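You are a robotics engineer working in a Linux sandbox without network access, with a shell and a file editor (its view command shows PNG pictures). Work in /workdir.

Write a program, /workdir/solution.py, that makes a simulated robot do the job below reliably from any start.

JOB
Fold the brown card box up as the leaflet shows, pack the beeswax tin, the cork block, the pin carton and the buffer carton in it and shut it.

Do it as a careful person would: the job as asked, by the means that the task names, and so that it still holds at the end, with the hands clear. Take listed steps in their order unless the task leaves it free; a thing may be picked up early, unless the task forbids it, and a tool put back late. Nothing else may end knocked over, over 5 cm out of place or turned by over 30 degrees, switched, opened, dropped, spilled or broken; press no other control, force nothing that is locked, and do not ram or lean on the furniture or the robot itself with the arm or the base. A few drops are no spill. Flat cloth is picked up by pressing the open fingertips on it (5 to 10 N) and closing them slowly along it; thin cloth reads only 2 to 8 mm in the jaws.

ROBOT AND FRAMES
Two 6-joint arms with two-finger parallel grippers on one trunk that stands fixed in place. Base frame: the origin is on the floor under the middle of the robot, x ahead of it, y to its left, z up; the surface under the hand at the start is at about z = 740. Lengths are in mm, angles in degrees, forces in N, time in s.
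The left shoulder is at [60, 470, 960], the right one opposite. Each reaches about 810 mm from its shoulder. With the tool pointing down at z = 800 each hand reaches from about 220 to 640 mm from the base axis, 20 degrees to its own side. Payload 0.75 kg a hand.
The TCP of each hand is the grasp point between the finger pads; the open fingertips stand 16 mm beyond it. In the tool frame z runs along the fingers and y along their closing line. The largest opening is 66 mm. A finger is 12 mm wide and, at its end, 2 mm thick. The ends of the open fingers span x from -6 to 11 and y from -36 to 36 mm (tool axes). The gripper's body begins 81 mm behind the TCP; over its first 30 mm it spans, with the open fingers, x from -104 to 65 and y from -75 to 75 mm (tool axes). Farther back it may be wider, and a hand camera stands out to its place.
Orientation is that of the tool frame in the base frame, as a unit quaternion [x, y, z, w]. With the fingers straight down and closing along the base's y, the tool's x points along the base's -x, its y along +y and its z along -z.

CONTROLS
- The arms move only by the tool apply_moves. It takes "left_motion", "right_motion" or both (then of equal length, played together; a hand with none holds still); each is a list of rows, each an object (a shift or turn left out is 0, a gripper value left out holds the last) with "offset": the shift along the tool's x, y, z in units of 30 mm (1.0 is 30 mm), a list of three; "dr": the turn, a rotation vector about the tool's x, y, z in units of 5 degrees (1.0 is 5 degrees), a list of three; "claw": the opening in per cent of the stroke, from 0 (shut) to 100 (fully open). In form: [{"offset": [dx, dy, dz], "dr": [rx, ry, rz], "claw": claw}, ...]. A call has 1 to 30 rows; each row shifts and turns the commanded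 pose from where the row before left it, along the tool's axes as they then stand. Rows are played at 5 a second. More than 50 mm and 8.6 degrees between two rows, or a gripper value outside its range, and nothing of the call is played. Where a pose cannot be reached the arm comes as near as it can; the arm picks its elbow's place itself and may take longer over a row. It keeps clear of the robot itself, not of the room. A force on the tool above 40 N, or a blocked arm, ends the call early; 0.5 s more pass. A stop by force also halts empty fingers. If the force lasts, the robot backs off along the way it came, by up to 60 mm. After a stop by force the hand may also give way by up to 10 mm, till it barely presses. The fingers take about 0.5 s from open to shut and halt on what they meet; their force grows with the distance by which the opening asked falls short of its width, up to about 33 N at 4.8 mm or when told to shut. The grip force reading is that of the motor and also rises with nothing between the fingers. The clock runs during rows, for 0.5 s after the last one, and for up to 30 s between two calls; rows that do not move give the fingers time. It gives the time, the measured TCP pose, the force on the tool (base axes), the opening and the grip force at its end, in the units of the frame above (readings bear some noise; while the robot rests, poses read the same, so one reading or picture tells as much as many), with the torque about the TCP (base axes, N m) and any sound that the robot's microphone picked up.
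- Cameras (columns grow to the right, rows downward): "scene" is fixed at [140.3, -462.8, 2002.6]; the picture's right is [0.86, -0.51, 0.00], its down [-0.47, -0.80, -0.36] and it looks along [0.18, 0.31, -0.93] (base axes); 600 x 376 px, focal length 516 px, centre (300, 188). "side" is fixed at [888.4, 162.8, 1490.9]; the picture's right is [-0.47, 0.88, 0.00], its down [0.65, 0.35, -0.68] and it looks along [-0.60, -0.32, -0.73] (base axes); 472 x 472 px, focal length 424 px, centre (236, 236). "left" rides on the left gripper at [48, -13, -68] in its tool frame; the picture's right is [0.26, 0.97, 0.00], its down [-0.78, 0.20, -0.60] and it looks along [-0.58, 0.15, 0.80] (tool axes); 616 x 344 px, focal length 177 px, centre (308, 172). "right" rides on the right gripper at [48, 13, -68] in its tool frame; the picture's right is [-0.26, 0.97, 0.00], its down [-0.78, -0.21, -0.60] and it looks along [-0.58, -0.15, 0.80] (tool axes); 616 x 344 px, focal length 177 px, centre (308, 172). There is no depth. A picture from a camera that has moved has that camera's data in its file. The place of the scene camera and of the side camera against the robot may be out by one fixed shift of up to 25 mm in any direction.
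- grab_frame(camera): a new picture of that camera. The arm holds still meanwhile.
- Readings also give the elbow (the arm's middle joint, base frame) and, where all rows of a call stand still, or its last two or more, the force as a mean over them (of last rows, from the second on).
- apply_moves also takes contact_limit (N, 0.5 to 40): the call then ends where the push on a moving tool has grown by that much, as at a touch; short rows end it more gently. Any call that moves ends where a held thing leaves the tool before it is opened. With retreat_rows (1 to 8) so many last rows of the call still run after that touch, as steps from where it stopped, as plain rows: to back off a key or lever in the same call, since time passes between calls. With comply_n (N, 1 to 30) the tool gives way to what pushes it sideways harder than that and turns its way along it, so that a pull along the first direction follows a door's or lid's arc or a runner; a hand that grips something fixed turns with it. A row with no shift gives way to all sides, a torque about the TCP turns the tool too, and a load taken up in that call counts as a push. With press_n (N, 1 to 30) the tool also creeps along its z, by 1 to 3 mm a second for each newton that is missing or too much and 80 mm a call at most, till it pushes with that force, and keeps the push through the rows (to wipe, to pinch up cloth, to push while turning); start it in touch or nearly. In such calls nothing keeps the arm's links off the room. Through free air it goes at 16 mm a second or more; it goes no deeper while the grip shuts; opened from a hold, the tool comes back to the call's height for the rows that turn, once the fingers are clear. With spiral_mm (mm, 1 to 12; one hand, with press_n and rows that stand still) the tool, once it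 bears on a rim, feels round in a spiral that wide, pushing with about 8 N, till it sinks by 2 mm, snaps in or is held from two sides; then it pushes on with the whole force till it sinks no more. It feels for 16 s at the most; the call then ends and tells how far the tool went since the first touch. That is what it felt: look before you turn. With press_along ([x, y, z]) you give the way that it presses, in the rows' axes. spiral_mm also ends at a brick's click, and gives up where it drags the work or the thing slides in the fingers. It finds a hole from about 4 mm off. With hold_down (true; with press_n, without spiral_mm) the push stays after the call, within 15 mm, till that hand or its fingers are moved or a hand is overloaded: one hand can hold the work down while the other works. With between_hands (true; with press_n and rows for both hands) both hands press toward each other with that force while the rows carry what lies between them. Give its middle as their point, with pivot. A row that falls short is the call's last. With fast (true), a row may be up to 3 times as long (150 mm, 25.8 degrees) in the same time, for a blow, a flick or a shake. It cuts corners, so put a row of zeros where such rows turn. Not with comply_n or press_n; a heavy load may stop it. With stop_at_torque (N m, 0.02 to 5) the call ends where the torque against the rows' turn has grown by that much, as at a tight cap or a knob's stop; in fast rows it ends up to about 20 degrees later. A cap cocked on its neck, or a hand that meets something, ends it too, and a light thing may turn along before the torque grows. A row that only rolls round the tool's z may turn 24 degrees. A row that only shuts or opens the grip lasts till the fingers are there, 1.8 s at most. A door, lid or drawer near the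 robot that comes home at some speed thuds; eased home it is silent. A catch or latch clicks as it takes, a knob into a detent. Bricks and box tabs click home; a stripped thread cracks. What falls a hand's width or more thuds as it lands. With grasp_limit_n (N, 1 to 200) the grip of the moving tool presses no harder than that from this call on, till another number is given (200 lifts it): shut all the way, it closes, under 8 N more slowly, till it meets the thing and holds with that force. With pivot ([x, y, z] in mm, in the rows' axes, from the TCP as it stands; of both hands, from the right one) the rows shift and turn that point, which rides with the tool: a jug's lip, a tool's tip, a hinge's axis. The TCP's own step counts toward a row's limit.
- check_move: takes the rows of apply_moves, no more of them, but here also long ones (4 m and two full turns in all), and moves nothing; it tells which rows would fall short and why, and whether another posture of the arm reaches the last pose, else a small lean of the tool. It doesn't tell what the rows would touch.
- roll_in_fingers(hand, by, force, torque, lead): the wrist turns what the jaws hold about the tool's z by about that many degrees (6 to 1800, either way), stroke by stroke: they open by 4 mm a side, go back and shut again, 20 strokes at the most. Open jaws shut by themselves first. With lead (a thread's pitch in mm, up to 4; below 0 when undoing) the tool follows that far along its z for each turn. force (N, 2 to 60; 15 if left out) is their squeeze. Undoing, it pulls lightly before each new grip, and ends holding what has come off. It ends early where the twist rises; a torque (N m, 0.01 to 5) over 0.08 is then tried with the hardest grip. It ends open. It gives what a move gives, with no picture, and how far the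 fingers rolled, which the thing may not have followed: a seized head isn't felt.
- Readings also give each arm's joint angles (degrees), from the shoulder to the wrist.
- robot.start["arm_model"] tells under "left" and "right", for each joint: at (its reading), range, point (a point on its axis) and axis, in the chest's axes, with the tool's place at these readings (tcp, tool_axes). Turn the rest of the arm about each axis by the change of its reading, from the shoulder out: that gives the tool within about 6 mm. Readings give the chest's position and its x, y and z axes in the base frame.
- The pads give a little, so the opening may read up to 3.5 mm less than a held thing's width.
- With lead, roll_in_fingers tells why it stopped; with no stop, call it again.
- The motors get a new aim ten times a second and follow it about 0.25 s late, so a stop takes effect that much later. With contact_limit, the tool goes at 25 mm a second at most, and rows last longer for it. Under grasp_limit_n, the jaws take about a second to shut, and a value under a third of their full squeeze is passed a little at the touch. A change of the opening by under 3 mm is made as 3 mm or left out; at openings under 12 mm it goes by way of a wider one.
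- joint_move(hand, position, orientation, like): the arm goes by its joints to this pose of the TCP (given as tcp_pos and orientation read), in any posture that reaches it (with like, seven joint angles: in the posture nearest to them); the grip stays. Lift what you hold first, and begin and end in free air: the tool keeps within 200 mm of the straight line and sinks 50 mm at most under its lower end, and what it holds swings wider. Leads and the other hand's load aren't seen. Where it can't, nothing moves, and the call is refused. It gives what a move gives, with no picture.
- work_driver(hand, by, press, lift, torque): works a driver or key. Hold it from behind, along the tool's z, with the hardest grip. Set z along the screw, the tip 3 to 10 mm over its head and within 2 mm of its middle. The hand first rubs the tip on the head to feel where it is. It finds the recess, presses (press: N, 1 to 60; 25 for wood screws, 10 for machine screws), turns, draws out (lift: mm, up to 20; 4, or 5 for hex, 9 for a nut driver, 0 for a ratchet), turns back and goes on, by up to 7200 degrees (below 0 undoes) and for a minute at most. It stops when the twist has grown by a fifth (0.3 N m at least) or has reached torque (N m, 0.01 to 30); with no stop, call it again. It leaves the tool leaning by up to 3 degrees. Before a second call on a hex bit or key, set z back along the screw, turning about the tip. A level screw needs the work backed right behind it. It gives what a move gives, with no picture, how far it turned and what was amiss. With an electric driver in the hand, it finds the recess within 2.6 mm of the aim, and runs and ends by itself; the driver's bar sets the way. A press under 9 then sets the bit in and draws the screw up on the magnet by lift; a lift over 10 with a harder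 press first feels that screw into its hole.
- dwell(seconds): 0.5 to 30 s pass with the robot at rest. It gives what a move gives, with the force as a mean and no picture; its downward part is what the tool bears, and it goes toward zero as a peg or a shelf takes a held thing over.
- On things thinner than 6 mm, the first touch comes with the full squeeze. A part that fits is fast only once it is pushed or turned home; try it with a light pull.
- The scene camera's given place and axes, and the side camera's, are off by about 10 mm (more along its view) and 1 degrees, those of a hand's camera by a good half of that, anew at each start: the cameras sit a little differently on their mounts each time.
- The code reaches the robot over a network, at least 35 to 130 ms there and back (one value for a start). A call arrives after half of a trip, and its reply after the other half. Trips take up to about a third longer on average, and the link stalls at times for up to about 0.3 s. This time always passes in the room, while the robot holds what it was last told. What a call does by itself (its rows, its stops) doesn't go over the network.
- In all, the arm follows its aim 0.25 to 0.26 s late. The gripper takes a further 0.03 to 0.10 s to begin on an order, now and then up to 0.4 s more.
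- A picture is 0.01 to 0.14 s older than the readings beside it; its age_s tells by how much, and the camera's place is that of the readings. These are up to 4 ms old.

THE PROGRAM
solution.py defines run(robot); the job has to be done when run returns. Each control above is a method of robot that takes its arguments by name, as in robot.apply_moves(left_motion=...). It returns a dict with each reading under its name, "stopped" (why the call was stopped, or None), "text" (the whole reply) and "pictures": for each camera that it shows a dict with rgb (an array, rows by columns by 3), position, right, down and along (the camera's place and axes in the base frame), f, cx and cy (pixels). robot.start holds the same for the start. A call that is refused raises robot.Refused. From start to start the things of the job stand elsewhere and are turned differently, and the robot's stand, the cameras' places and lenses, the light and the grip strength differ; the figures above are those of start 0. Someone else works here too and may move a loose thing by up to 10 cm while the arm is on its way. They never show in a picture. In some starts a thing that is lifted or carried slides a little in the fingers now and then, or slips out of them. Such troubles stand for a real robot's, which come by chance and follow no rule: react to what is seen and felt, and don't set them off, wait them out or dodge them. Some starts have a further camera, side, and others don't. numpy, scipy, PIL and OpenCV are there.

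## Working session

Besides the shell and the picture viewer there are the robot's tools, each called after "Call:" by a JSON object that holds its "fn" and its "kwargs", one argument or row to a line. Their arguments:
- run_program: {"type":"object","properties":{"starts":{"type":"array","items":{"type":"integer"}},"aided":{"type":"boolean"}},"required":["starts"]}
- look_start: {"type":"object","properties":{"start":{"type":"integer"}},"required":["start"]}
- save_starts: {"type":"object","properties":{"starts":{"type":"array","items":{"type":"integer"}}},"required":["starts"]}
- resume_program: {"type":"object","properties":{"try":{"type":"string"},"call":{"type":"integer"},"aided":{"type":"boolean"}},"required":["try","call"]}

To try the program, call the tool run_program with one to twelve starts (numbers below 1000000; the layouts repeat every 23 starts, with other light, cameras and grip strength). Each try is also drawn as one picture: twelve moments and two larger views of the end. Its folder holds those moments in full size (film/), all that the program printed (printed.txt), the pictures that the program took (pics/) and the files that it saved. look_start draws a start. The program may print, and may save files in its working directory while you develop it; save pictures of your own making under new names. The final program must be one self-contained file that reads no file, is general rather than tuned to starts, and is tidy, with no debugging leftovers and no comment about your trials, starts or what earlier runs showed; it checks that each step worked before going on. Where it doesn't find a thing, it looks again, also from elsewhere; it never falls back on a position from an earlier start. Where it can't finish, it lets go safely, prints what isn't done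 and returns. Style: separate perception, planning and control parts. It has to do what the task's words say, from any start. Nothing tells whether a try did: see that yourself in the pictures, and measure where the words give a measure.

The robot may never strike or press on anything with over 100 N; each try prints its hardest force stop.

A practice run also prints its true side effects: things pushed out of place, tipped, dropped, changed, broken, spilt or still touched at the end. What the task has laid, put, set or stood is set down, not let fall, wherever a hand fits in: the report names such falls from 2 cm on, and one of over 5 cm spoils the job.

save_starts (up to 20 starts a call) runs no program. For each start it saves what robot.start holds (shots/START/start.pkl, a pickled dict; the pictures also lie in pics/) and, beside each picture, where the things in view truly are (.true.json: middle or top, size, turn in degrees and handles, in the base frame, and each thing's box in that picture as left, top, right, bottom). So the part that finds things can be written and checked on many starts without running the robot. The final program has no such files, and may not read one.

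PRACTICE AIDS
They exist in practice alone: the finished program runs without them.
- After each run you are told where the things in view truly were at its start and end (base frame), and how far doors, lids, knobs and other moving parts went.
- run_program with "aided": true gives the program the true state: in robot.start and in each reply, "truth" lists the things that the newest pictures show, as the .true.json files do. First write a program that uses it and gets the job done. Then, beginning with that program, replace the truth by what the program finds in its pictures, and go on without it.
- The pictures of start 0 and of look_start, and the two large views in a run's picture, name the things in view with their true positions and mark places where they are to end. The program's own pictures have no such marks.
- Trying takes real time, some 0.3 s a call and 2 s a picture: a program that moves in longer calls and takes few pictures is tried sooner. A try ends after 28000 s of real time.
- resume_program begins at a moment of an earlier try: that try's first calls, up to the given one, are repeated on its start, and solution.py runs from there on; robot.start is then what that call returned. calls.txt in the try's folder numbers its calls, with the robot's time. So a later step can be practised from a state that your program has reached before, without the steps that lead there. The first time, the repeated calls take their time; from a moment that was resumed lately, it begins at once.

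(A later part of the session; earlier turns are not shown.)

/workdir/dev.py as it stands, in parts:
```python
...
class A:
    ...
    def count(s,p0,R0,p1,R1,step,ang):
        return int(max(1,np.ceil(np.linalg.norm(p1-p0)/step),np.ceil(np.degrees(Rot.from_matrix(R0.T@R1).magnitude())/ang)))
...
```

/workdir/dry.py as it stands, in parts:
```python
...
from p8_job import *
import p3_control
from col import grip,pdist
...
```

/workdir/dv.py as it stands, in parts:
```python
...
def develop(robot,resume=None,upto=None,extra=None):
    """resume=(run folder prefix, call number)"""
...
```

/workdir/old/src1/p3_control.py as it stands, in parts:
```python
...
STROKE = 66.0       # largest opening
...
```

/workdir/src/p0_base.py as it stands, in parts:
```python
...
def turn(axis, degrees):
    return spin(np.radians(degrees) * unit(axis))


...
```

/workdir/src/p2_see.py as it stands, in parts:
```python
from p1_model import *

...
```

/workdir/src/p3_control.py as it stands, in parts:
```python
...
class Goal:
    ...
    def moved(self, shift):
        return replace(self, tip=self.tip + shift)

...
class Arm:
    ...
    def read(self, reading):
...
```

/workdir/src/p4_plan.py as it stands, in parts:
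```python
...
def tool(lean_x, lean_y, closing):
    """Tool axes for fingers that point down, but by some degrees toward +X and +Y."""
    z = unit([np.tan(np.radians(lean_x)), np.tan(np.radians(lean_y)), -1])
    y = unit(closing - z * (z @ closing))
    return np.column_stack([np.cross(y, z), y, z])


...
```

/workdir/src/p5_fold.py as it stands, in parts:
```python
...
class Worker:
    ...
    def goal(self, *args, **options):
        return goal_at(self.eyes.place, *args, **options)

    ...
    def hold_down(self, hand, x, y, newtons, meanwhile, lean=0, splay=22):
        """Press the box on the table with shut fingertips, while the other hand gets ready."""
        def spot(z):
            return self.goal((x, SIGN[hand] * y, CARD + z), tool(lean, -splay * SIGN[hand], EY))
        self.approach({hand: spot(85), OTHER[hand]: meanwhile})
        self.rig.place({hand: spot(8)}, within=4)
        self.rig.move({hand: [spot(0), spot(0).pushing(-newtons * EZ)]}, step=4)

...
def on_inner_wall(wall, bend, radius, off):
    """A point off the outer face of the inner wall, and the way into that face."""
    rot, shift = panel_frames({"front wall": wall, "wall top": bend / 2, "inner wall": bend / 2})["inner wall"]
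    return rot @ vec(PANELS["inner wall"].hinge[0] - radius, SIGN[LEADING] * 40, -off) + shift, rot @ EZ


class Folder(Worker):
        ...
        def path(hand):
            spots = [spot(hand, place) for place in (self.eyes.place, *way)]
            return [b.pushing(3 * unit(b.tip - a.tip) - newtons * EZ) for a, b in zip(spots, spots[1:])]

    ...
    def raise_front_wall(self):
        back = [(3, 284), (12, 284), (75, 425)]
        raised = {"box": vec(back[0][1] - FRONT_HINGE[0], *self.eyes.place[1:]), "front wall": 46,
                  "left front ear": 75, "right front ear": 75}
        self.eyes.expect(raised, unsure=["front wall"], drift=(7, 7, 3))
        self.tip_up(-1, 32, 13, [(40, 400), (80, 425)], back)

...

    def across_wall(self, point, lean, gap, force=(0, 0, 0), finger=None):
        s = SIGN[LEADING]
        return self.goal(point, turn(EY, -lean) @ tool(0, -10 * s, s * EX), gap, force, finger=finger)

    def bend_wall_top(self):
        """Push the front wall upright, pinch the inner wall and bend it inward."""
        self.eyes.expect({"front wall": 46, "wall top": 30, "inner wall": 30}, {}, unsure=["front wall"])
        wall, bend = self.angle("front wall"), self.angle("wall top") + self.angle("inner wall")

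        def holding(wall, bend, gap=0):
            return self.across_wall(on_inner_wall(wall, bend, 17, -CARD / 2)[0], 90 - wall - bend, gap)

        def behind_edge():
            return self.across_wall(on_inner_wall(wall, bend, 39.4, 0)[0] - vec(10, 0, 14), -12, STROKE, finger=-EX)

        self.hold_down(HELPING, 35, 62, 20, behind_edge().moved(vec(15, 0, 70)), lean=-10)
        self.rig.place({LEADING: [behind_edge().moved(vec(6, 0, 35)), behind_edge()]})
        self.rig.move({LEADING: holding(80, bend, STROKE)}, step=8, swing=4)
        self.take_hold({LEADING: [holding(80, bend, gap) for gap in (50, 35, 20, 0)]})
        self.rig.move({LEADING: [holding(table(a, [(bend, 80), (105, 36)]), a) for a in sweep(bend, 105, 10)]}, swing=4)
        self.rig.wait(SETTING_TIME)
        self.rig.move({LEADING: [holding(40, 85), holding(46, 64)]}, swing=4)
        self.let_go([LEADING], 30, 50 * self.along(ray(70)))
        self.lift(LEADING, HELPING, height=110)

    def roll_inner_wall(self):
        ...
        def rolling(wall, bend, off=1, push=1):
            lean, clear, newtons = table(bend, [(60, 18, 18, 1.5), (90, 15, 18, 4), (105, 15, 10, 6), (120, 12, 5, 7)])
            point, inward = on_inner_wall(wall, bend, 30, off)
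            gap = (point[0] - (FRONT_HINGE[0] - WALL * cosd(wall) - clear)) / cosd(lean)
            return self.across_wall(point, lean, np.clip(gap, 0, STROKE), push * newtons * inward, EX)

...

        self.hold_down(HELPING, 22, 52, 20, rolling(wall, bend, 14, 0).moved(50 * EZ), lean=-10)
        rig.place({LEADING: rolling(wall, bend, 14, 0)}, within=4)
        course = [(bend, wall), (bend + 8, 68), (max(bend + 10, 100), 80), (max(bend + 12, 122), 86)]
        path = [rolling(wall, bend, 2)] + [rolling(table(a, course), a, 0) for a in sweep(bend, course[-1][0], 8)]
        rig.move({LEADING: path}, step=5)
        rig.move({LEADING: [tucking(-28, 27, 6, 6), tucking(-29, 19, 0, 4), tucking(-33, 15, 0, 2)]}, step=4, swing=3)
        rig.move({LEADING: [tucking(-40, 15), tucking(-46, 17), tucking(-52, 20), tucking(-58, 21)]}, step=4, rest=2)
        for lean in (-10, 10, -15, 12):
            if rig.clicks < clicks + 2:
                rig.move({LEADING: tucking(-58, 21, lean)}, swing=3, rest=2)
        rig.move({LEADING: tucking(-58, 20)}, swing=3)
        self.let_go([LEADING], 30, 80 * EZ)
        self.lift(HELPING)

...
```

```bash
cd /workdir; cat > ed.py <<'E'
def sub(path, old, new, n=1):
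    s=open(path).read(); assert s.count(old)>=1,(path,old); assert n==0 or s.count(old)==n,(path,old,s.count(old)); open(path,'w').write(s.replace(old,new))
def between(path,a,b,new):
    s=open(path).read(); i=s.index(a); j=s.index(b,i) if b else len(s); open(path,'w').write(s[:i]+new+s[j:])
P0,P1,P2,P3,P4,P5,P6,P7,P8=['/workdir/src/'+f+'.py' for f in ('p0_base','p1_model','p2_see','p3_control','p4_plan','p5_fold','p6_pack','p7_shut','p8_job')]
E
python3 - <<'E'
from ed import *
sub(P5,'''    def across_wall(self, point, lean, gap, force=(0, 0, 0), finger=None):
        s = SIGN[LEADING]
        return self.goal(point, turn(EY, -lean) @ tool(0, -10 * s, s * EX), gap, force, finger=finger)''','''    def across_wall(self, point, lean, gap, force=(0, 0, 0), finger=None, aside=10):
        s = SIGN[LEADING]
        return self.goal(point, turn(EY, -lean) @ tool(0, -aside * s, s * EX), gap, force, finger=finger)''')
sub(P5,"90 - wall - bend, gap)","90 - wall - bend, gap, aside=20)")
sub(P5,"            return self.across_wall(on_inner_wall(wall, bend, 39.4, 0)[0] - vec(10, 0, 14), -12, STROKE, finger=-EX)","            edge = on_inner_wall(wall, bend, 39.4, 0)[0]\n            return self.across_wall(edge - vec(10, 0, 14), -14, STROKE, finger=-EX, aside=20)")
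sub(P5,"self.hold_down(HELPING, 35, 62, 20, behind_edge().moved(vec(15, 0, 70)), lean=-10)","self.hold_down(HELPING, 38, 62, 20, behind_edge().moved(vec(15, 0, 70)), lean=-14, splay=25)")
sub(P5,"[(60, 18, 18, 1.5), (90, 15, 18, 4)","[(60, 4, 16, 1.5), (90, 15, 18, 4)")
E
time python3 dry.py 585 "[(340,-108,-3),(340,15,3)]" 0
```

```text
(340, -108, -3)
   3 fold the right side up jump=14@162
   5 fold the right front ear in plat=11@183
   6 fold the front wall up jump=16@208
   7 bend the wall top plat=11@245 hands=8@247
   8 roll the inner wall in plat=3@275 hands=12@280
   11 fold the back wall up plat=9@55<52 liml1=4@208
   15 fold the flap jump=18@326
(340, 15, 3)
   2 fold the left side up jump=16@162
   4 fold the left front ear in plat=12@183
   7 bend the wall top hands=8@247
   8 roll the inner wall in plat=9@275 hands=12@280
   11 fold the back wall up plat=10@55<52
real	0m36.990s
user	0m37.127s
sys	0m0.048s
```

```bash
cd /workdir; python3 - <<'E'
from ed import *
sub(P5,"[(60, 4, 16, 1.5), (90, 15, 18, 4), (105, 15, 10, 6), (120, 12, 5, 7)]","[(60, 4, 16, 1.5), (90, 8, 14, 4), (105, 8, 10, 6), (120, 7, 5, 7)]")
E
time python3 dry.py 585 "[(340,-108,-3)]" -6 | grep "7 bend\|8 roll"
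cat > solution.py <<'E'
import sys; sys.path.insert(0,'/workdir')
from dv import *
def run(robot): develop(robot)
E
```

```text
   7 bend the wall top plat=5@244 hands=8@247
   8 roll the inner wall in plat=0@280 hands=12@280
real	0m21.915s
user	0m21.318s
sys	0m0.788s
```

```bash
cd /workdir; python3 - <<'E'
from ed import *
sub(P5,"(-10, 10, -15, 12)","(-10, 8, -15, 9)")
sub(P5,"[(3, 284), (12, 284), (75, 425)]","[(3, 287), (12, 287), (75, 425)]")
sub(P8,", 346)",", 349)",2)
E
```

```text
(no output)
```

Call:
{"fn": "run_program", "kwargs": {
  "starts": [4,11,13,0],
  "aided": true
}}

```text
start 4: the program ran to its end; ended at 57 s after 32 calls; force stops 0; side effects: none; picture: runs/071_start4/film.png
truly, at the start (base frame, mm): brown card box middle [364.0, -168.0, 741.0], turned -88.0 degrees; beeswax tin middle [420.0, 192.0, 758.0], turned -60.0 degrees; brown card box inside top [365.0, -168.0, 743.0], turned -88.0 degrees; cork block middle [348.0, 151.0, 758.0], turned -52.0 degrees; pin carton middle [507.0, -416.0, 758.0], turned 18.0 degrees; buffer carton middle [539.0, -493.0, 758.0], turned 29.0 degrees; brown card box left side middle [359.0, -40.0, 741.0], turned to 0.0 degrees (shut 90.0, open 0.0); brown card box left front ear middle [273.0, -44.0, 741.0], turned to -0.0 degrees (shut 90.0, open 0.0); brown card box left back ear middle [441.0, -37.0, 741.0], turned to 0.0 degrees (shut 90.0, open 0.0); finish goods board middle [379.0, 168.0, 744.0], turned -60.0 degrees; brown card box left lid wing middle [523.0, -44.0, 741.0], turned to 0.0 degrees (shut 90.0, open 0.0); brown card box front wall middle [280.0, -172.0, 741.0], turned to -0.0 degrees (shut 90.0, open 0.0); brown card box back wall middle [447.0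, -165.0, 741.0], turned to -0.0 degrees (shut 90.0, open 0.0); brown card box wall top middle [256.0, -172.0, 741.0], turned to -0.0 degrees (shut 90.0, open 0.0); brown card box inner wall middle [231.0, -173.0, 741.0], turned to -0.0 degrees (shut 90.0, open 0.0); brown card box right side middle [369.0, -296.0, 741.0], turned to 0.0 degrees (shut 90.0, open 0.0)
truly, at the end (base frame, mm): brown card box middle [345.0, -102.0, 741.0], turned -92.0 degrees; beeswax tin middle [420.0, 192.0, 758.0], turned -60.0 degrees; brown card box inside top [347.0, -102.0, 743.0], turned -92.0 degrees; cork block middle [348.0, 151.0, 758.0], turned -52.0 degrees; pin carton middle [507.0, -416.0, 758.0], turned 18.0 degrees; buffer carton middle [539.0, -493.0, 758.0], turned 29.0 degrees; brown card box right side middle [341.0, -231.0, 742.0], turned to 0.1 degrees (shut 90.0, open 0.0); brown card box left side middle [349.0, 26.0, 742.0], turned to 0.1 degrees (shut 90.0, open 0.0); brown card box left back ear middle [431.0, 23.0, 742.0], turned to 0.1 degrees (shut 90.0, open 0.0); brown card box right back ear middle [424.0, -233.0, 742.0], turned to 0.1 degrees (shut 90.0, open 0.0); brown card box right front ear middle [256.0, -228.0, 742.0], turned to 0.0 degrees (shut 90.0, open 0.0); brown card box left front ear middle [264.0, 28.0, 742.0], turned to 0.0 degrees (shut 90.0, open 0.0); brown card box front wall middle [262.0, -100.0, 742.0], turned to 0.0 degrees (shut 90.0, open 0.0); brown card box back wall middle [428.0, -105.0, 741.0], turned to 0.0 degrees (shut 90.0, open 0.0); finish goods board middle [379.0, 168.0, 744.0], turned -60.0 degrees; brown card box wall top middle [237.0, -99.0, 742.0], turned to 0.0 degrees (shut 90.0, open 0.0)
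truly, parts that move: brown card box left side turns from 90 (shut) to 0 (open) degrees: 0 at the start, 0 to 0.1 on the way, 0.1 at the end; brown card box left front ear turns from 90 (shut) to 0 (open) degrees: -0 at the start, -0 to -0 on the way, 0 at the end; brown card box left back ear turns from 90 (shut) to 0 (open) degrees: 0 at the start, 0 to 0.1 on the way, 0.1 at the end; brown card box left lid wing turns from 90 (shut) to 0 (open) degrees: 0 at the start, 0 to 0 on the way, 0 at the end; brown card box front wall turns from 90 (shut) to 0 (open) degrees: -0 at the start, -0 to -0 on the way, 0 at the end; brown card box back wall turns from 90 (shut) to 0 (open) degrees: -0 at the start, -0 to 0.1 on the way, 0 at the end; brown card box wall top turns from 90 (shut) to 0 (open) degrees: -0 at the start, -0 to -0 on the way, 0 at the end; brown card box inner wall turns from 90 (shut) to 0 (open) degrees: -0 at the start, -0 to -0 on the way, 0 at the end

start 11: the program ran to its end; ended at 567 s after 206 calls; force stops 3, the hardest at 44 N; side effects: none; picture: runs/071_start11/film.png
truly, at the start (base frame, mm): brown card box middle [370.0, 13.0, 741.0], turned -67.0 degrees; beeswax tin middle [566.0, 365.0, 758.0], turned -45.0 degrees; brown card box inside top [372.0, 13.0, 743.0], turned -67.0 degrees; cork block middle [507.0, 307.0, 758.0], turned -37.0 degrees; pin carton middle [487.0, -202.0, 758.0], turned 35.0 degrees; buffer carton middle [540.0, -266.0, 758.0], turned 46.0 degrees; brown card box right side middle [420.0, -105.0, 741.0], turned to 0.0 degrees (shut 90.0, open 0.0); brown card box right front ear middle [342.0, -138.0, 741.0], turned to -0.0 degrees (shut 90.0, open 0.0); brown card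 box left back ear middle [396.0, 163.0, 741.0], turned to 0.0 degrees (shut 90.0, open 0.0); brown card box right back ear middle [496.0, -72.0, 741.0], turned to 0.0 degrees (shut 90.0, open 0.0); brown card box left side middle [320.0, 131.0, 741.0], turned to 0.0 degrees (shut 90.0, open 0.0); brown card box left lid wing middle [475.0, 185.0, 741.0], turned to 0.0 degrees (shut 90.0, open 0.0); spare goods board middle [518.0, -239.0, 744.0], turned 40.0 degrees; brown card box front wall middle [294.0, -20.0, 741.0], turned to -0.0 degrees (shut 90.0, open 0.0); brown card box wall top middle [271.0, -30.0, 741.0], turned to -0.0 degrees (shut 90.0, open 0.0); brown card box inner wall middle [248.0, -39.0, 741.0], turned to -0.0 degrees (shut 90.0, open 0.0)
truly, at the end (base frame, mm): brown card box middle [351.0, 13.0, 741.0], turned -84.0 degrees; beeswax tin middle [566.0, 365.0, 758.0], turned -45.0 degrees; brown card box inside top [353.0, 14.0, 743.0], turned -84.0 degrees; cork block middle [507.0, 307.0, 758.0], turned -37.0 degrees; pin carton middle [487.0, -202.0, 758.0], turned 35.0 degrees; buffer carton middle [540.0, -266.0, 758.0], turned 46.0 degrees; brown card box right side middle [362.0, -98.0, 762.0], turned to 74.4 degrees (shut 90.0, open 0.0); brown card box left side middle [340.0, 125.0, 762.0], turned to 74.3 degrees (shut 90.0, open 0.0); brown card box left back ear middle [422.0, 133.0, 762.0], turned to 0.1 degrees (shut 90.0, open 0.0); brown card box right front ear middle [296.0, -79.0, 769.0], turned to 76.1 degrees (shut 90.0, open 0.0); brown card box right back ear middle [445.0, -90.0, 762.0], turned to 0.1 degrees (shut 90.0, open 0.0); brown card box left front ear middle [278.0, 94.0, 769.0], turned to 76.0 degrees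 (shut 90.0, open 0.0); brown card box inner wall middle [266.0, 5.0, 802.0], turned to 51.6 degrees (shut 90.0, open 0.0); brown card box left lid wing middle [503.0, 147.0, 742.0], turned to 0.4 degrees (shut 90.0, open 0.0); brown card box wall top middle [262.0, 5.0, 779.0], turned to 1.1 degrees (shut 90.0, open 0.0); brown card box front wall middle [277.0, 6.0, 759.0], turned to 53.2 degrees (shut 90.0, open 0.0)
truly, parts that move: brown card box right side turns from 90 (shut) to 0 (open) degrees: 0 at the start, 0 to 127.2 on the way, 74.4 at the end; brown card box right front ear turns from 90 (shut) to 0 (open) degrees: -0 at the start, -0.2 to 118.7 on the way, 76.1 at the end; brown card box left back ear turns from 90 (shut) to 0 (open) degrees: 0 at the start, 0 to 0.1 on the way, 0.1 at the end; brown card box right back ear turns from 90 (shut) to 0 (open) degrees: 0 at the start, 0 to 0.2 on the way, 0.1 at the end; brown card box left side turns from 90 (shut) to 0 (open) degrees: 0 at the start, 0 to 125.8 on the way, 74.3 at the end; brown card box left lid wing turns from 90 (shut) to 0 (open) degrees: 0 at the start, 0 to 0.4 on the way, 0.4 at the end; brown card box front wall turns from 90 (shut) to 0 (open) degrees: -0 at the start, -0 to 98.3 on the way, 53.2 at the end; brown card box wall top turns from 90 (shut) to 0 (open) degrees: -0 at the start, -0 to 11.9 on the way, 1.1 at the end

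start 13: the program ran to its end; ended at 526 s after 195 calls; force stops 3, the hardest at 44 N; side effects: none; picture: runs/071_start13/film.png
truly, at the start (base frame, mm): brown card box middle [313.0, -140.0, 742.0], turned -60.0 degrees; beeswax tin middle [459.0, 142.0, 758.0], turned -103.0 degrees; brown card box inside top [314.0, -139.0, 743.0], turned -60.0 degrees; cork block middle [378.0, 161.0, 758.0], turned -95.0 degrees; pin carton middle [290.0, -377.0, 758.0], turned 73.0 degrees; buffer carton middle [371.0, -395.0, 758.0], turned 84.0 degrees; brown card box left back ear middle [321.0, 12.0, 742.0], turned to 0.0 degrees (shut 90.0, open 0.0); brown card box left side middle [249.0, -29.0, 742.0], turned to -0.0 degrees (shut 90.0, open 0.0); brown card box left lid wing middle [397.0, 43.0, 741.0], turned to 0.0 degrees (shut 90.0, open 0.0); spare goods board middle [337.0, -388.0, 745.0], turned 78.0 degrees; brown card box right front ear middle [302.0, -294.0, 741.0], turned to -0.0 degrees (shut 90.0, open 0.0); brown card box left front ear middle [175.0, -71.0, 742.0], turned to -0.0 degrees (shut 90.0, open 0.0); finish goods board middle [412.0, 153.0, 744.0], turned -103.0 degrees; brown card box back wall middle [385.0, -99.0, 742.0], turned to -0.0 degrees (shut 90.0, open 0.0); brown card box right side middle [376.0, -252.0, 742.0], turned to -0.0 degrees (shut 90.0, open 0.0); brown card box lid middle [453.0, -60.0, 742.0], turned to -0.0 degrees (shut 90.0, open 0.0)
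truly, at the end (base frame, mm): brown card box middle [351.0, -72.0, 741.0], turned -86.0 degrees; beeswax tin middle [459.0, 142.0, 758.0], turned -103.0 degrees; brown card box inside top [352.0, -72.0, 743.0], turned -86.0 degrees; cork block middle [378.0, 161.0, 758.0], turned -95.0 degrees; pin carton middle [289.0, -378.0, 758.0], turned 73.0 degrees; buffer carton middle [370.0, -395.0, 758.0], turned 84.0 degrees; brown card box left side middle [342.0, 40.0, 762.0], turned to 73.8 degrees (shut 90.0, open 0.0); brown card box right side middle [359.0, -184.0, 762.0], turned to 73.8 degrees (shut 90.0, open 0.0); brown card box left back ear middle [424.0, 47.0, 762.0], turned to 0.2 degrees (shut 90.0, open 0.0); brown card box right front ear middle [293.0, -164.0, 769.0], turned to 75.5 degrees (shut 90.0, open 0.0); brown card box right back ear middle [442.0, -178.0, 762.0], turned to 0.1 degrees (shut 90.0, open 0.0); brown card box left front ear middle [279.0, 10.0, 769.0], turned to 75.5 degrees (shut 90.0, open 0.0); finish goods board middle [412.0, 153.0, 744.0], turned -103.0 degrees; brown card box inner wall middle [264.0, -78.0, 802.0], turned to 49.7 degrees (shut 90.0, open 0.0); brown card box left lid wing middle [505.0, 58.0, 742.0], turned to 0.1 degrees (shut 90.0, open 0.0); brown card box wall top middle [261.0, -79.0, 779.0], turned to 1.1 degrees (shut 90.0, open 0.0)
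truly, parts that move: brown card box left back ear turns from 90 (shut) to 0 (open) degrees: 0 at the start, 0 to 0.2 on the way, 0.2 at the end; brown card box left side turns from 90 (shut) to 0 (open) degrees: -0 at the start, -0 to 128 on the way, 73.8 at the end; brown card box left lid wing turns from 90 (shut) to 0 (open) degrees: 0 at the start, 0 to 0.1 on the way, 0.1 at the end; brown card box right front ear turns from 90 (shut) to 0 (open) degrees: -0 at the start, -0.1 to 116.5 on the way, 75.5 at the end; brown card box left front ear turns from 90 (shut) to 0 (open) degrees: -0 at the start, -0 to 116.4 on the way, 75.5 at the end; brown card box back wall turns from 90 (shut) to 0 (open) degrees: -0 at the start, -0.2 to 0.5 on the way, 0 at the end; brown card box right side turns from 90 (shut) to 0 (open) degrees: -0 at the start, -0 to 127.6 on the way, 73.8 at the end; brown card box lid turns from 90 (shut) to 0 (open) degrees: -0 at the start, -0.1 to 0.1 on the way, -0.1 at the end

start 0: the program ran to its end; ended at 597 s after 211 calls; force stops 3, the hardest at 42 N; side effects: none; picture: runs/071_start0/film.png
truly, at the start (base frame, mm): brown card box middle [328.0, -99.0, 741.0], turned -83.0 degrees; beeswax tin middle [407.0, 185.0, 758.0], turned -88.0 degrees; brown card box inside top [329.0, -99.0, 743.0], turned -83.0 degrees; cork block middle [324.0, 183.0, 758.0], turned -80.0 degrees; pin carton middle [322.0, -381.0, 758.0], turned 95.0 degrees; buffer carton middle [404.0, -366.0, 758.0], turned 106.0 degrees; brown card box right back ear middle [424.0, -216.0, 741.0], turned to 0.0 degrees (shut 90.0, open 0.0); brown card box right side middle [342.0, -226.0, 741.0], turned to 0.0 degrees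 (shut 90.0, open 0.0); spare goods board middle [369.0, -373.0, 744.0], turned 100.0 degrees; brown card box right lid wing middle [504.0, -197.0, 741.0], turned to 0.0 degrees (shut 90.0, open 0.0); brown card box right front ear middle [257.0, -236.0, 741.0], turned to -0.0 degrees (shut 90.0, open 0.0); brown card box back wall middle [410.0, -89.0, 741.0], turned to -0.0 degrees (shut 90.0, open 0.0); brown card box left side middle [313.0, 29.0, 741.0], turned to 0.0 degrees (shut 90.0, open 0.0); brown card box left front ear middle [228.0, 19.0, 741.0], turned to -0.0 degrees (shut 90.0, open 0.0); brown card box lid middle [488.0, -80.0, 741.0], turned to -0.0 degrees (shut 90.0, open 0.0); brown card box front wall middle [245.0, -108.0, 741.0], turned to -0.0 degrees (shut 90.0, open 0.0)
truly, at the end (base frame, mm): brown card box middle [348.0, -50.0, 741.0], turned -88.0 degrees; beeswax tin middle [407.0, 185.0, 758.0], turned -88.0 degrees; brown card box inside top [349.0, -50.0, 743.0], turned -88.0 degrees; cork block middle [324.0, 183.0, 758.0], turned -80.0 degrees; pin carton middle [322.0, -381.0, 758.0], turned 95.0 degrees; buffer carton middle [404.0, -366.0, 758.0], turned 106.0 degrees; brown card box left side middle [344.0, 62.0, 762.0], turned to 74.2 degrees (shut 90.0, open 0.0); brown card box right side middle [351.0, -162.0, 762.0], turned to 74.3 degrees (shut 90.0, open 0.0); brown card box left back ear middle [427.0, 65.0, 762.0], turned to 0.2 degrees (shut 90.0, open 0.0); brown card box right back ear middle [434.0, -160.0, 762.0], turned to 0.1 degrees (shut 90.0, open 0.0); brown card box right front ear middle [286.0, -139.0, 769.0], turned to 75.6 degrees (shut 90.0, open 0.0); brown card box left front ear middle [280.0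, 35.0, 769.0], turned to 75.6 degrees (shut 90.0, open 0.0); finish goods board middle [359.0, 184.0, 744.0], turned -88.0 degrees; brown card box inner wall middle [262.0, -53.0, 801.0], turned to 53.1 degrees (shut 90.0, open 0.0); brown card box left lid wing middle [508.0, 73.0, 742.0], turned to 0.2 degrees (shut 90.0, open 0.0); brown card box wall top middle [258.0, -53.0, 778.0], turned to 1.0 degrees (shut 90.0, open 0.0)
truly, parts that move: brown card box right back ear turns from 90 (shut) to 0 (open) degrees: 0 at the start, 0 to 0.1 on the way, 0.1 at the end; brown card box right side turns from 90 (shut) to 0 (open) degrees: 0 at the start, 0 to 128.9 on the way, 74.3 at the end; brown card box right lid wing turns from 90 (shut) to 0 (open) degrees: 0 at the start, 0 to 0.1 on the way, 0.1 at the end; brown card box right front ear turns from 90 (shut) to 0 (open) degrees: -0 at the start, -0.2 to 119.9 on the way, 75.6 at the end; brown card box back wall turns from 90 (shut) to 0 (open) degrees: -0 at the start, -0.2 to 2.9 on the way, 0 at the end; brown card box left side turns from 90 (shut) to 0 (open) degrees: 0 at the start, 0 to 127.9 on the way, 74.2 at the end; brown card box left front ear turns from 90 (shut) to 0 (open) degrees: -0 at the start, -0.2 to 119.9 on the way, 75.6 at the end; brown card box lid turns from 90 (shut) to 0 (open) degrees: -0 at the start, -0.1 to 0.2 on the way, -0 at the end
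```

```bash
cd /workdir; ./L 071_start4 1 | cut -c1-200 | tail -32; ./L 071_start13 7 8 | cut -c1-230 | head -50
```

```text
== 1 calibrate @ 9 t=21 real=15 (340,-105,-2)
#10 approach:37 L(-5.9,89.0,76.8) e(2.1,1.0,-1.2) P(3,-6,-1) R(-5.8,-87.6,77.8) e(2.2,0.4,-0.2) P(0,0,-0)  |  
  gl 66 0.60 193 base (362,-172,2) off(-2.1,-4.1,0.2)  
#13 slide:117 L(-9.9,86.7,16.1) e(-1.8,-1.3,-0.9) P(0,0,-2) R(-9.8,-89.0,18.5) e(-1.7,-1.0,1.5) P(-1,0,-1)  |  
#14 slide:118 L(-11.0,91.0,2.7) e(-2.9,3.0,-0.3) P(1,-4,-16) R(-12.5,-90.9,3.5) e(-4.5,-2.9,0.5) P(11,9,-25)  |  
#15 slide:119 L(-19.0,160.3,3.3) e(1.8,4.0,0.3) P(-3,4,-4) R(-28.9,-22.5,4.1) e(5.0,-3.2,1.1) P(0,10,-13)  | box=352,-107,-2 
#16 lift:33 L(-22.5,156.8,88.2) e(-1.6,0.5,-1.8) P(0,0,3) R(-34.1,-18.3,89.1) e(-0.3,1.0,-0.9) P(0,0,3)  | box=351,-105,-2 
  FIT 92 0.60 266 base (350,-108,-2) off(-1.4,-2.9,0.1)  
#20 approach:37 L(5.4,88.8,78.7) e(0.0,0.8,0.7) P(2,-3,0) R(5.9,-87.5,78.0) e(0.5,0.5,0.0) P(0,-1,-1)  |  
  gl 64 0.62 177 base (349,-108,-2) off(-1.9,-2.6,0.3)  
#23 slide:117 L(3.6,90.7,15.0) e(-1.8,2.7,-2.0) P(1,-1,-2) R(5.7,-87.7,17.1) e(0.3,0.3,0.1) P(-1,0,-2)  |  
#24 slide:118 L(3.6,89.7,3.2) e(-1.8,1.7,0.2) P(4,-8,-14) R(2.5,-89.3,3.8) e(-2.9,-1.3,0.8) P(4,5,-15)  |  
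#25 slide:119 L(-4.3,91.5,3.5) e(-0.9,1.1,0.5) P(-5,3,-3) R(-4.6,-87.4,4.1) e(-0.4,-1.8,1.1) P(-6,1,-3)  | box=345,-102,-2 
#26 lift:33 L(-3.7,89.4,90.6) e(-0.3,-0.9,0.6) P(-1,0,2) R(-3.6,-84.4,90.4) e(0.6,1.3,0.4) P(0,0,3)  |  
  FIT 92 0.59 272 base (343,-106,-2) off(-1.8,-3.6,0.3)  
#30 calibrate:193 L(1.5,116.1,75.0) e(1.5,1.1,-0.0) P(-1,1,-2) R(-0.4,-114.4,74.6) e(-0.4,0.6,-0.4) P(0,0,-1)  |  
  fit 82 0.63 215 base (343,-105,-2) off(-2.2,-3.3,0.4)  
== FAILED the left hand cannot reach [331.  10. 815.]
== 7 bend the wall top @ 129 t=384 real=286 
#130 approach:37 L(35.9,60.6,91.1) e(-2.1,-1.4,3.1) P(2,-3,-0) R(-89.9,-42.2,111.8) e(-1.6,-1.5,0.2) P(0,0,-1)  |  
  gl 98 0.61 280 base (346,-79,2) off(-2.5,0.2,0.4) LS=76(+1) RS=75(+0) LFE=72(-0) RFE=73(+1) FW=44(-1) 
#133 hold_down:45 L(36.5,62.1,10.2) e(-1.5,0.1,-0.8) P(2,-2,-2)  |  
#134 hold_down:46 L(38.3,61.7,2.1) e(0.3,-0.3,-0.9) P(-4,6,-21)  |  
#135 bend_wall:244 R(-103.0,-38.0,39.6) e(0.2,2.0,-2.0) P(-1,0,-2)  |  
#136 bend_wall:244 R(-103.2,-38.1,39.2) e(0.0,1.9,-2.4) P(-1,-1,-1)  |  
#137 bend_wall:244 R(-104.4,-40.8,37.3) e(-1.1,-0.8,-4.3) P(-2,-2,1)  |  
#138 bend_wall:245 R(-71.5,-38.3,71.8) e(0.0,1.7,4.5) P(-3,-2,1)  | LS=71 RS=71 LFE=77 RFE=77 FW=60 
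#139 take_hold:55 R(-72.9,-38.6,72.0) e(-1.4,1.4,4.7) P(-2,-4,0) w1.8  | LS=69 RS=69 LFE=84 RFE=84 FW=78 WT=4 IW=3 
#140 bend_wall:247 R(-79.0,-38.2,51.7) e(4.4,1.8,7.7) P(1,-1,-5) w1.8  | LFE=67 RFE=67 FW=44 WT=12 IW=82 
#141 bend_wall:248  | WT=10 IW=85 
#142 bend_wall:249 R(-85.5,-38.7,60.0) e(1.5,1.3,5.2) P(-3,-5,-1) w1.8  | LFE=70 RFE=70 FW=49 WT=3 IW=57 
#143 let_go:65 R(-70.3,-41.7,106.3) e(-0.4,-1.7,4.5) P(0,0,2) w29.9  | WT=1 IW=50 
#144 lift:33 L(36.5,63.6,111.7) e(-1.5,1.6,1.7) P(0,1,4) R(-69.5,-41.8,113.1) e(0.4,-1.8,3.1) P(0,-1,2) w29.9  |  
  FIT 148 0.72 315 base (346,-78,3) off(-2.7,1.1,0.7) LS=68(+0) RS=68(+0) LFE=70(+0) RFE=70(+0) FW=45(-4) WT=27(+25) IW=27(-23) 
== 8 roll the inner wall in @ 147 t=451 real=329 
#148 approach:37 L(22.5,51.6,90.1) e(0.5,-0.4,2.1) P(0,-1,-1) R(-106.1,-41.1,122.5) e(0.3,-1.1,2.4) P(1,0,-1) w3.9  |  
  gl 119 0.67 289 base (347,-78,3) off(-2.5,0.5,0.7) LS=69(+1) RS=69(+1) LFE=68(-1) RFE=69(-0) FW=46(-3) WT=26(+24) IW=28(-21) 
#151 hold_down:45 L(21.1,53.1,10.8) e(-0.9,1.1,-0.2) P(0,1,-2)  |  
#152 hold_down:46 L(21.2,52.6,1.9) e(-0.8,0.6,-1.1) P(-4,6,-23)  | box=349,-80,2 
#153 roll_inne:272 R(-106.5,-39.5,71.7) e(-0.2,0.5,1.6) P(0,-1,-2) w3.9  | box=349,-79,2 
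#154 roll_inne:275 R(-45.1,-38.5,54.2) e(5.6,1.5,21.2) P(5,3,-8) w37.2  | LS=72 RS=72 LFE=116 RFE=116 FW=97 WT=10 IW=65 stopped in row 23 (right hand): the force on the tool passed its limit at 41 N (the readings are from after th
  PRINT Interrupted: stopped in row 23 (right hand): the force on the tool passed its limit at 41 N (the readings are from after the stop); the commanded pose is now the m
#155 let_go:65 R(-51.9,-49.2,104.3) e(1.1,-0.2,-3.3) P(-3,-3,2) w51.2  | box=351,-79,3 LFE=74 RFE=74 FW=53 WT=1 IW=50 
#156 lift:33 R(-53.6,-51.8,147.8) e(-0.7,-2.8,-2.2) P(0,0,4) w51.2  |  
#157 let_go:65 L(29.4,74.2,51.2) e(-0.6,1.1,-1.5) P(-3,5,2)  | box=349,-77,3 
#158 lift:33 L(30.0,73.6,148.1) e(-0.0,0.4,-1.9) P(-1,1,2)  |  
  FIT 144 0.70 330 base (347,-76,3) off(-1.8,1.3,0.3) LS=71(-1) RS=71(-1) LFE=74(-0) RFE=74(-0) FW=46(-6) WT=29(+28) IW=28(-22) 
#164 approach:37 L(21.7,52.1,85.9) e(-0.3,0.1,-2.1) P(3,-5,-1) R(-103.4,-40.7,121.7) e(0.9,-0.7,0.3) P(0,-1,-2) w6.5  |  
  gl 119 0.66 298 base (347,-76,3) off(-1.8,0.9,0.3) LS=73(+1) RS=72(+0) LFE=73(-1) RFE=74(-0) FW=50(-3) WT=26(+25) IW=30(-20) 
#167 hold_down:45 L(20.5,51.9,11.4) e(-1.5,-0.1,0.4) P(0,0,-1)  |  
#168 hold_down:46 L(20.7,51.8,2.1) e(-1.3,-0.2,-0.9) P(-3,6,-24)  | box=350,-77,3 
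#169 roll_inne:272 R(-104.3,-39.7,71.5) e(0.0,0.3,0.1) P(-1,0,-2) w6.5  |  
#170 roll_inne:275 R(-51.3,-38.4,54.4) e(-0.6,1.6,21.4) P(3,3,-6) w41.9  | LFE=110 RFE=111 FW=96 WT=10 IW=65 stopped in row 22 (right hand): the force on the tool passed its limit at 40 N (the readings are from after the stop); th
  PRINT Interrupted: stopped in row 22 (right hand): the force on the tool passed its limit at 40 N (the readings are from after the stop); the commanded pose is now the m
#171 let_go:65 R(-61.0,-50.0,104.7) e(-1.9,-1.6,-3.2) P(-2,-4,2) w55.9  | box=352,-77,4 LFE=75 RFE=75 FW=53 WT=1 IW=50 
#172 lift:33 R(-60.7,-49.5,146.7) e(-1.6,-1.2,-3.3) P(1,0,2) w55.9  |  
#173 let_go:65 L(28.5,73.4,49.3) e(-1.3,1.1,-3.6) P(-3,5,2)  | box=350,-75,4 
#174 lift:33 L(28.6,74.7,147.7) e(-1.2,2.5,-2.3) P(-1,1,3)  |  
  FIT 146 0.68 338 base (348,-74,4) off(-2.1,1.1,0.1) LS=73(-1) RS=73(-1) LFE=75(+0) RFE=75(+0) FW=47(-6) WT=30(+29) IW=27(-23) 
#180 approach:37 L(23.6,51.5,86.3) e(1.6,-0.5,-1.7) P(3,-4,-1) R(-103.3,-40.2,120.6) e(0.6,-0.2,-1.2) P(-1,-1,-1) w6.2  |  
  gl 121 0.67 293 base (348,-74,4) off(-2.1,1.0,-0.0) LS=74(+0) RS=74(+0) LFE=75(-1) RFE=75(-1) FW=50(-3) WT=26(+25) IW=30(-20) 
#183 hold_down:45 L(21.0,51.8,12.6) e(-1.0,-0.2,1.6) P(0,0,-1)  |  
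#184 hold_down:46 L(21.4,52.4,2.0) e(-0.6,0.4,-1.0) P(-2,6,-22)  |  
#185 roll_inne:272 R(-103.1,-38.1,73.1) e(0.8,1.9,1.3) P(0,-1,-2) w6.2  |  
#186 roll_inne:275 R(-49.1,-38.8,54.3) e(1.6,1.2,21.3) P(2,2,-7) w36.9  | box=350,-74,4 LS=74 RS=74 LFE=110 RFE=110 FW=96 WT=10 IW=66 stopped in row 22 (right hand): the force on the tool passed its limit at 44 N (the readings are
  PRINT Interrupted: stopped in row 22 (right hand): the force on the tool passed its limit at 44 N (the readings are from after the stop); the commanded pose is now the m
#187 let_go:65 R(-57.4,-50.2,106.1) e(-0.6,-1.0,-1.6) P(-2,-3,2) w51.0  | box=352,-74,4 LFE=76 RFE=76 FW=53 WT=1 IW=50 
#188 lift:33 R(-57.6,-50.3,147.3) e(-0.9,-1.1,-2.7) P(0,0,2) w51.0  |  
```

```bash
cd /workdir; for s in 0 11 13; do ./L 071_start$s 0 6 | grep "^==\|gl \|FIT\|PRINT\|scoop:1[45]" | cut -c1-150; done
```

```text
== 0 find the blank @ 0 t=0 real=0 
== 1 calibrate @ 9 t=21 real=16 (340,-55,0)
  gl 62 0.68 153 base (330,-99,7) off(2.3,0.3,-0.3)  
  FIT 111 0.66 271 base (341,-57,1) off(2.2,1.3,0.6)  
== 2 fold the left side up @ 28 t=48 real=39 
  gl 74 0.64 195 base (338,-57,0) off(-1.5,1.0,0.4)  
#34 scoop:142 L(1.3,127.2,11.2) e(1.3,2.0,-1.5) P(0,0,-1)  |  
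#35 scoop:142 L(0.5,126.4,10.2) e(0.5,1.2,-2.5) P(1,-2,-1)  |  
#36 scoop:142 L(-1.1,126.3,10.1) e(-1.1,1.1,-2.7) P(0,-1,-1)  |  
#37 scoop:143 L(-10.1,106.5,8.5) e(-10.1,-10.7,2.8) P(1,2,-5)  |  
#38 scoop:144 L(-20.4,88.2,12.6) e(-20.4,-29.0,6.9) P(-2,1,2) R(0.7,-45.0,1.8) e(0.7,-0.0,-1.2) P(-1,4,-19)  |  
#39 scoop:150 L(-38.4,55.1,36.1) e(-18.1,-30.0,12.7) P(0,1,2)  |  
#40 scoop:156 L(0.4,132.2,42.3) e(0.4,-3.1,3.3) P(-3,3,2) R(0.7,-45.2,1.8) e(0.7,-0.2,-1.2) P(-3,-5,-21)  |  
#41 scoop:142 L(-1.8,123.0,16.7) e(-1.8,-2.2,4.0) P(2,-4,-1)  |  
#42 scoop:142 L(-1.5,123.6,14.6) e(-1.5,-1.6,1.9) P(2,-1,-1)  |  
#43 scoop:142 L(-0.4,124.7,13.3) e(-0.4,-0.5,0.6) P(2,-2,-2)  |  
#44 scoop:143 L(-1.5,116.0,5.7) e(-1.5,-1.2,-0.0) P(2,-3,-9)  | box=339,-59,0 
#45 scoop:144 L(0.2,115.0,6.2) e(0.2,-2.2,0.5) P(2,-20,-0) R(1.0,-45.9,1.7) e(1.0,-0.9,-1.3) P(2,10,-22)  |  
#46 scoop:150 L(2.2,113.2,15.9) e(2.0,1.3,-7.5) P(2,-17,4)  | box=340,-60,0 LS=14 
#47 scoop:150 L(2.0,90.3,46.1) e(1.8,-8.9,5.3) P(1,-13,-11)  | box=340,-60,-1 LS=65 
#48 scoop:156 L(2.0,135.0,38.6) e(2.0,-0.3,-0.4) P(-3,4,2) R(1.5,-46.7,1.7) e(1.5,-1.7,-1.3) P(-2,-1,-28)  | LS=30 
  FIT 123 0.68 287 base (339,-58,-1) off(-0.9,1.6,0.5) LS=77(+1) 
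== 3 fold the right side up @ 56 t=126 real=98 
  gl 96 0.66 237 base (339,-58,-1) off(-1.2,1.8,0.4) LS=77(+1) 
#62 scoop:142 R(-0.6,-126.4,13.3) e(-0.6,-1.2,0.6) P(0,-1,-2)  |  
#63 scoop:143 R(0.2,-115.7,5.9) e(0.2,1.5,0.2) P(-1,2,-12)  | box=339,-58,-1 
#64 scoop:144 L(-0.9,46.1,2.0) e(-0.9,1.1,-1.0) P(0,-7,-24) R(1.3,-115.1,6.0) e(1.3,2.1,0.3) P(4,18,-6)  | box=340,-58,0 
#65 scoop:150 R(2.2,-113.3,17.2) e(0.9,-1.4,-6.2) P(1,17,4)  | box=340,-57,0 RS=15 
#66 scoop:150 R(1.5,-87.4,47.6) e(0.2,12.9,7.8) P(1,8,-10)  | RS=70 
#67 scoop:156 L(-0.7,46.8,1.9) e(-0.7,1.8,-1.1) P(-3,5,-20) R(0.6,-135.3,38.0) e(0.6,-0.1,-1.0) P(-3,-3,2)  | RS=34 
  FIT 145 0.71 315 base (339,-56,0) off(-0.6,0.4,0.0) LS=76(+0) RS=79(+2) 
== 4 fold the left front ear in @ 75 t=191 real=138 
  gl 127 0.65 324 base (339,-56,0) off(-1.4,0.2,0.0) LS=76(-0) RS=78(+2) 
  FIT 149 0.70 332 base (339,-55,0) off(-1.1,1.7,0.4) LS=76(+0) RS=78(+2) LFE=61(-1) 
== 5 fold the right front ear in @ 91 t=249 real=182 
  gl 132 0.68 310 base (338,-55,0) off(-1.6,2.2,0.3) LS=77(+1) RS=77(+1) LFE=61(-1) 
  FIT 147 0.69 334 base (338,-55,-0) off(-1.2,1.1,-0.0) LS=76(+0) RS=78(+1) LFE=61(-0) RFE=61(-1) WT=4(+4) 
== 6 fold the front wall up @ 107 t=308 real=222 
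  gl 173 0.66 420 base (338,-55,-0) off(-1.5,1.0,-0.0) LS=76(+0) RS=77(+1) LFE=61(-1) RFE=61(-1) WT=4(+4) 
  FIT 141 0.67 332 base (346,-55,0) off(-1.9,0.9,-0.5) LS=76(+0) RS=77(+1) LFE=67(+0) RFE=67(+0) FW=34(-1) 
  gl 121 0.66 296 base (346,-55,0) off(-2.1,1.0,-0.5) LS=76(+1) RS=77(+1) LFE=66(-0) RFE=66(-1) FW=35(-0) 
  FIT 142 0.67 335 base (340,-55,0) off(-2.4,1.6,0.1) LS=76(+1) RS=77(+1) LFE=66(+0) RFE=67(-0) FW=34(-1) 
  gl 169 0.66 414 base (340,-55,0) off(-2.3,1.9,0.0) LS=76(+1) RS=77(+1) LFE=66(-0) RFE=67(-0) FW=35(-0) 
  FIT 142 0.68 334 base (345,-55,0) off(-1.8,1.3,0.2) LS=76(+0) RS=77(+1) LFE=69(+0) RFE=69(+0) FW=39(+0) 
== 0 find the blank @ 0 t=0 real=0 
== 1 calibrate @ 7 t=18 real=14 (340,10,2)
  gl 84 0.64 219 base (371,11,24) off(0.7,-1.7,0.9)  
  FIT 97 0.62 279 base (350,13,12) off(-0.4,-1.5,0.7)  
  gl 76 0.66 186 base (349,13,12) off(-1.2,-1.1,0.8)  
  FIT 109 0.66 270 base (348,5,5) off(-1.2,-1.3,0.0)  
== 2 fold the left side up @ 36 t=64 real=51 
  gl 82 0.63 215 base (346,5,5) off(-2.8,-0.7,0.1)  
#42 scoop:142 L(-0.3,124.3,12.2) e(-0.3,-0.9,-0.6) P(-1,0,-1)  |  
#43 scoop:143 L(-3.1,115.7,5.2) e(-3.1,-1.5,-0.5) P(-1,2,-5)  |  
#44 scoop:144 L(-1.5,114.3,5.6) e(-1.5,-2.9,-0.1) P(3,-18,1) R(1.4,-46.3,2.6) e(1.4,-1.3,-0.4) P(0,7,-22)  | box=349,5,4 
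#45 scoop:150 L(-0.3,112.6,17.1) e(1.3,1.4,-6.3) P(1,-16,4)  | box=350,5,4 LS=16 
#46 scoop:150 L(-1.3,86.7,48.0) e(0.2,-13.1,8.4) P(-1,-6,-2)  | LS=71 
#47 scoop:156 L(0.3,136.4,38.9) e(0.3,1.1,-0.0) P(-3,3,2) R(1.5,-46.7,2.5) e(1.5,-1.7,-0.5) P(-2,-3,-22)  | LS=33 
  FIT 122 0.66 299 base (347,4,4) off(-2.6,-0.1,0.5) LS=75(+0) 
== 3 fold the right side up @ 55 t=128 real=97 
  gl 96 0.65 245 base (347,4,4) off(-2.8,0.2,0.3) LS=75(+1) 
#61 scoop:142 R(-1.6,-124.7,10.8) e(-1.6,0.5,-1.9) P(-1,-1,-1)  |  
#62 scoop:142 R(-1.4,-124.8,10.0) e(-1.4,0.4,-2.7) P(0,0,-1)  |  
#63 scoop:142 R(-2.6,-127.3,9.4) e(-2.6,-2.1,-3.3) P(2,2,0)  |  
#64 scoop:143 R(-2.2,-108.3,9.0) e(-2.2,8.9,3.3) P(1,-2,-2)  |  
#65 scoop:144 L(-2.1,44.8,2.2) e(-2.1,-0.2,-0.8) P(-1,-4,-16) R(-12.0,-85.5,12.6) e(-12.0,31.7,6.9) P(0,0,1)  |  
#66 scoop:150 R(-26.2,-49.6,35.0) e(-14.2,32.8,11.6) P(0,0,3)  |  
#67 scoop:156 L(-2.3,44.9,2.0) e(-2.3,-0.1,-1.0) P(-5,7,-22) R(5.1,-135.5,43.9) e(5.1,-0.3,4.9) P(-4,-3,2)  |  
#68 scoop:142 R(4.5,-123.7,18.1) e(4.5,1.5,5.4) P(3,3,-1)  |  
#69 scoop:142 R(2.9,-124.0,15.0) e(2.9,1.2,2.3) P(3,2,-1)  |  
#70 scoop:142 R(2.9,-123.8,15.0) e(2.9,1.4,2.3) P(-1,-1,0)  |  
#71 scoop:143 R(-3.8,-115.3,6.1) e(-3.8,1.9,0.3) P(0,1,-10)  | box=349,6,4 
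#72 scoop:144 L(-2.0,45.7,2.1) e(-2.0,0.7,-0.9) P(2,-9,-22) R(-3.6,-114.9,6.3) e(-3.6,2.3,0.5) P(2,16,1)  |  
#73 scoop:150 R(-3.1,-113.0,19.0) e(0.5,-1.3,-4.4) P(0,14,4)  | RS=18 
#74 scoop:150 R(-3.9,-91.6,46.2) e(-0.2,9.6,7.4) P(-2,9,-6)  | RS=64 
#75 scoop:156 L(-2.4,45.9,2.0) e(-2.4,0.9,-1.0) P(-2,3,-23) R(-2.8,-135.9,36.6) e(-2.8,-0.7,-2.4) P(-3,-3,3)  | RS=30 
  FIT 140 0.68 329 base (347,4,5) off(-1.9,-1.9,0.6) LS=73(-1) RS=77(+1) WT=4(+4) 
== 4 fold the left front ear in @ 83 t=208 real=155 
  gl 125 0.65 317 base (347,4,5) off(-2.4,-1.6,0.5) LS=74(-0) RS=77(+2) 
  FIT 150 0.70 333 base (347,7,5) off(-2.2,-1.5,0.2) LS=74(-0) RS=77(+1) LFE=61(-1) WT=5(+5) IW=4(+4) 
== 5 fold the right front ear in @ 99 t=269 real=202 
  gl 136 0.68 324 base (347,8,5) off(-2.5,-0.5,-0.0) LS=76(+1) RS=76(+0) LFE=61(-1) 
  FIT 144 0.68 339 base (347,7,5) off(-2.4,-1.3,0.6) LS=75(+0) RS=76(+1) LFE=62(-0) RFE=62(-0) WT=5(+5) IW=4(+4) 
== 6 fold the front wall up @ 115 t=329 real=247 
  gl 139 0.70 312 base (346,7,5) off(-2.6,-1.0,0.6) LS=75(+1) RS=76(+0) LFE=61(-1) RFE=61(-1) WT=5(+5) IW=4(+4) 
  FIT 143 0.68 334 base (341,9,4) off(-2.6,-1.1,0.7) LS=75(+0) RS=76(+1) LFE=62(-0) RFE=61(-0) WT=6(+6) IW=5(+5) 
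  gl 180 0.68 416 base (341,9,4) off(-2.8,-1.0,0.7) LS=75(+0) RS=76(+1) LFE=61(-0) RFE=61(-0) WT=5(+5) IW=4(+4) 
  FIT 137 0.66 331 base (345,7,4) off(-3.1,-1.7,0.2) LS=74(-0) RS=76(+1) LFE=68(+0) RFE=69(+0) FW=39(-1) 
== 0 find the blank @ 0 t=0 real=0 
== 1 calibrate @ 9 t=22 real=17 (340,-80,0)
  gl 73 0.67 175 base (310,-139,30) off(-3.0,0.6,0.0)  
  FIT 96 0.65 259 base (340,-89,10) off(-1.5,1.8,-0.3)  
  gl 69 0.66 170 base (340,-90,10) off(-1.7,1.4,0.0)  
  FIT 111 0.66 273 base (341,-79,3) off(-1.8,1.8,0.0)  
== 2 fold the left side up @ 39 t=68 real=56 
  gl 74 0.62 204 base (340,-80,3) off(-3.1,1.0,0.4)  
#45 scoop:142 L(-0.6,127.4,11.4) e(-0.6,2.2,-1.4) P(0,1,-1)  |  
#46 scoop:142 L(-0.9,127.1,10.1) e(-0.9,1.9,-2.6) P(1,0,-1)  |  
#47 scoop:142 L(-0.8,127.0,10.0) e(-0.8,1.8,-2.7) P(1,-2,-0)  |  
#48 scoop:143 L(-2.6,117.3,4.8) e(-2.6,0.1,-0.9) P(0,-2,-7)  |  
#49 scoop:144 L(0.1,115.3,5.5) e(0.1,-1.9,-0.2) P(3,-22,0) R(1.7,-46.9,2.8) e(1.7,-1.9,-0.2) P(2,11,-27)  | box=344,-82,3 
#50 scoop:150 L(1.4,113.6,15.2) e(1.4,1.4,-8.2) P(2,-20,3)  | box=345,-82,2 LS=14 
#51 scoop:150 L(0.2,83.1,49.3) e(0.1,-16.3,8.6) P(-1,-8,-9)  | LS=77 
#52 scoop:156 L(2.5,133.0,40.5) e(2.5,-2.2,1.5) P(-3,4,2) R(2.4,-47.3,2.7) e(2.4,-2.3,-0.3) P(2,2,-30)  | LS=36 
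  FIT 121 0.66 297 base (341,-81,2) off(-3.5,1.2,0.4) LS=76(+0) 
== 3 fold the right side up @ 60 t=133 real=102 
  gl 90 0.65 231 base (342,-81,2) off(-2.8,1.3,0.3) LS=77(+1) 
#66 scoop:142 R(-0.7,-122.5,13.2) e(-0.7,2.7,0.5) P(-1,-1,-1)  |  
#67 scoop:142 R(0.2,-124.1,11.4) e(0.2,1.1,-1.3) P(1,-1,-1)  |  
#68 scoop:143 R(-3.3,-115.8,5.9) e(-3.3,1.4,0.2) P(2,2,-6)  | box=344,-80,2 
#69 scoop:144 L(-2.5,46.9,1.8) e(-2.5,1.9,-1.2) P(1,-9,-23) R(-2.6,-115.2,6.1) e(-2.6,2.0,0.4) P(5,17,-1)  |  
#70 scoop:150 R(-2.6,-112.9,20.8) e(0.0,-0.9,-2.6) P(1,14,3)  | RS=20 
#71 scoop:150 R(-2.6,-100.3,39.8) e(-0.0,2.6,2.4) P(1,12,-4)  | RS=51 
#72 scoop:156 L(-2.5,47.2,1.8) e(-2.5,2.2,-1.2) P(-4,7,-23) R(0.5,-137.0,38.5) e(0.5,-1.8,-0.4) P(-3,-2,2)  | RS=22 
  FIT 144 0.69 330 base (341,-78,3) off(-2.7,1.1,0.8) LS=75(-1) RS=77(+1) WT=4(+4) 
== 4 fold the left front ear in @ 80 t=197 real=144 
  gl 113 0.63 302 base (341,-78,3) off(-2.7,0.9,0.7) LS=75(-1) RS=77(+2) 
  FIT 148 0.69 333 base (341,-78,3) off(-1.8,0.4,-0.0) LS=76(-0) RS=77(+1) LFE=62(-0) WT=4(+4) 
== 5 fold the right front ear in @ 96 t=256 real=188 
  gl 145 0.69 332 base (341,-78,3) off(-1.8,0.3,-0.1) LS=77(+1) RS=76(+0) LFE=61(-1) 
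  FIT 142 0.68 333 base (340,-78,2) off(-2.6,1.0,0.3) LS=76(+0) RS=76(+1) LFE=62(+0) RFE=61(-1) WT=4(+4) 
== 6 fold the front wall up @ 112 t=315 real=233 
  gl 173 0.65 438 base (340,-78,2) off(-2.6,0.9,0.3) LS=76(+0) RS=76(+0) LFE=62(-0) RFE=61(-1) WT=5(+5) 
  FIT 139 0.66 338 base (347,-79,2) off(-2.2,0.5,0.4) LS=75(-0) RS=75(+0) LFE=73(+1) RFE=72(+0) FW=43(-2) 
```

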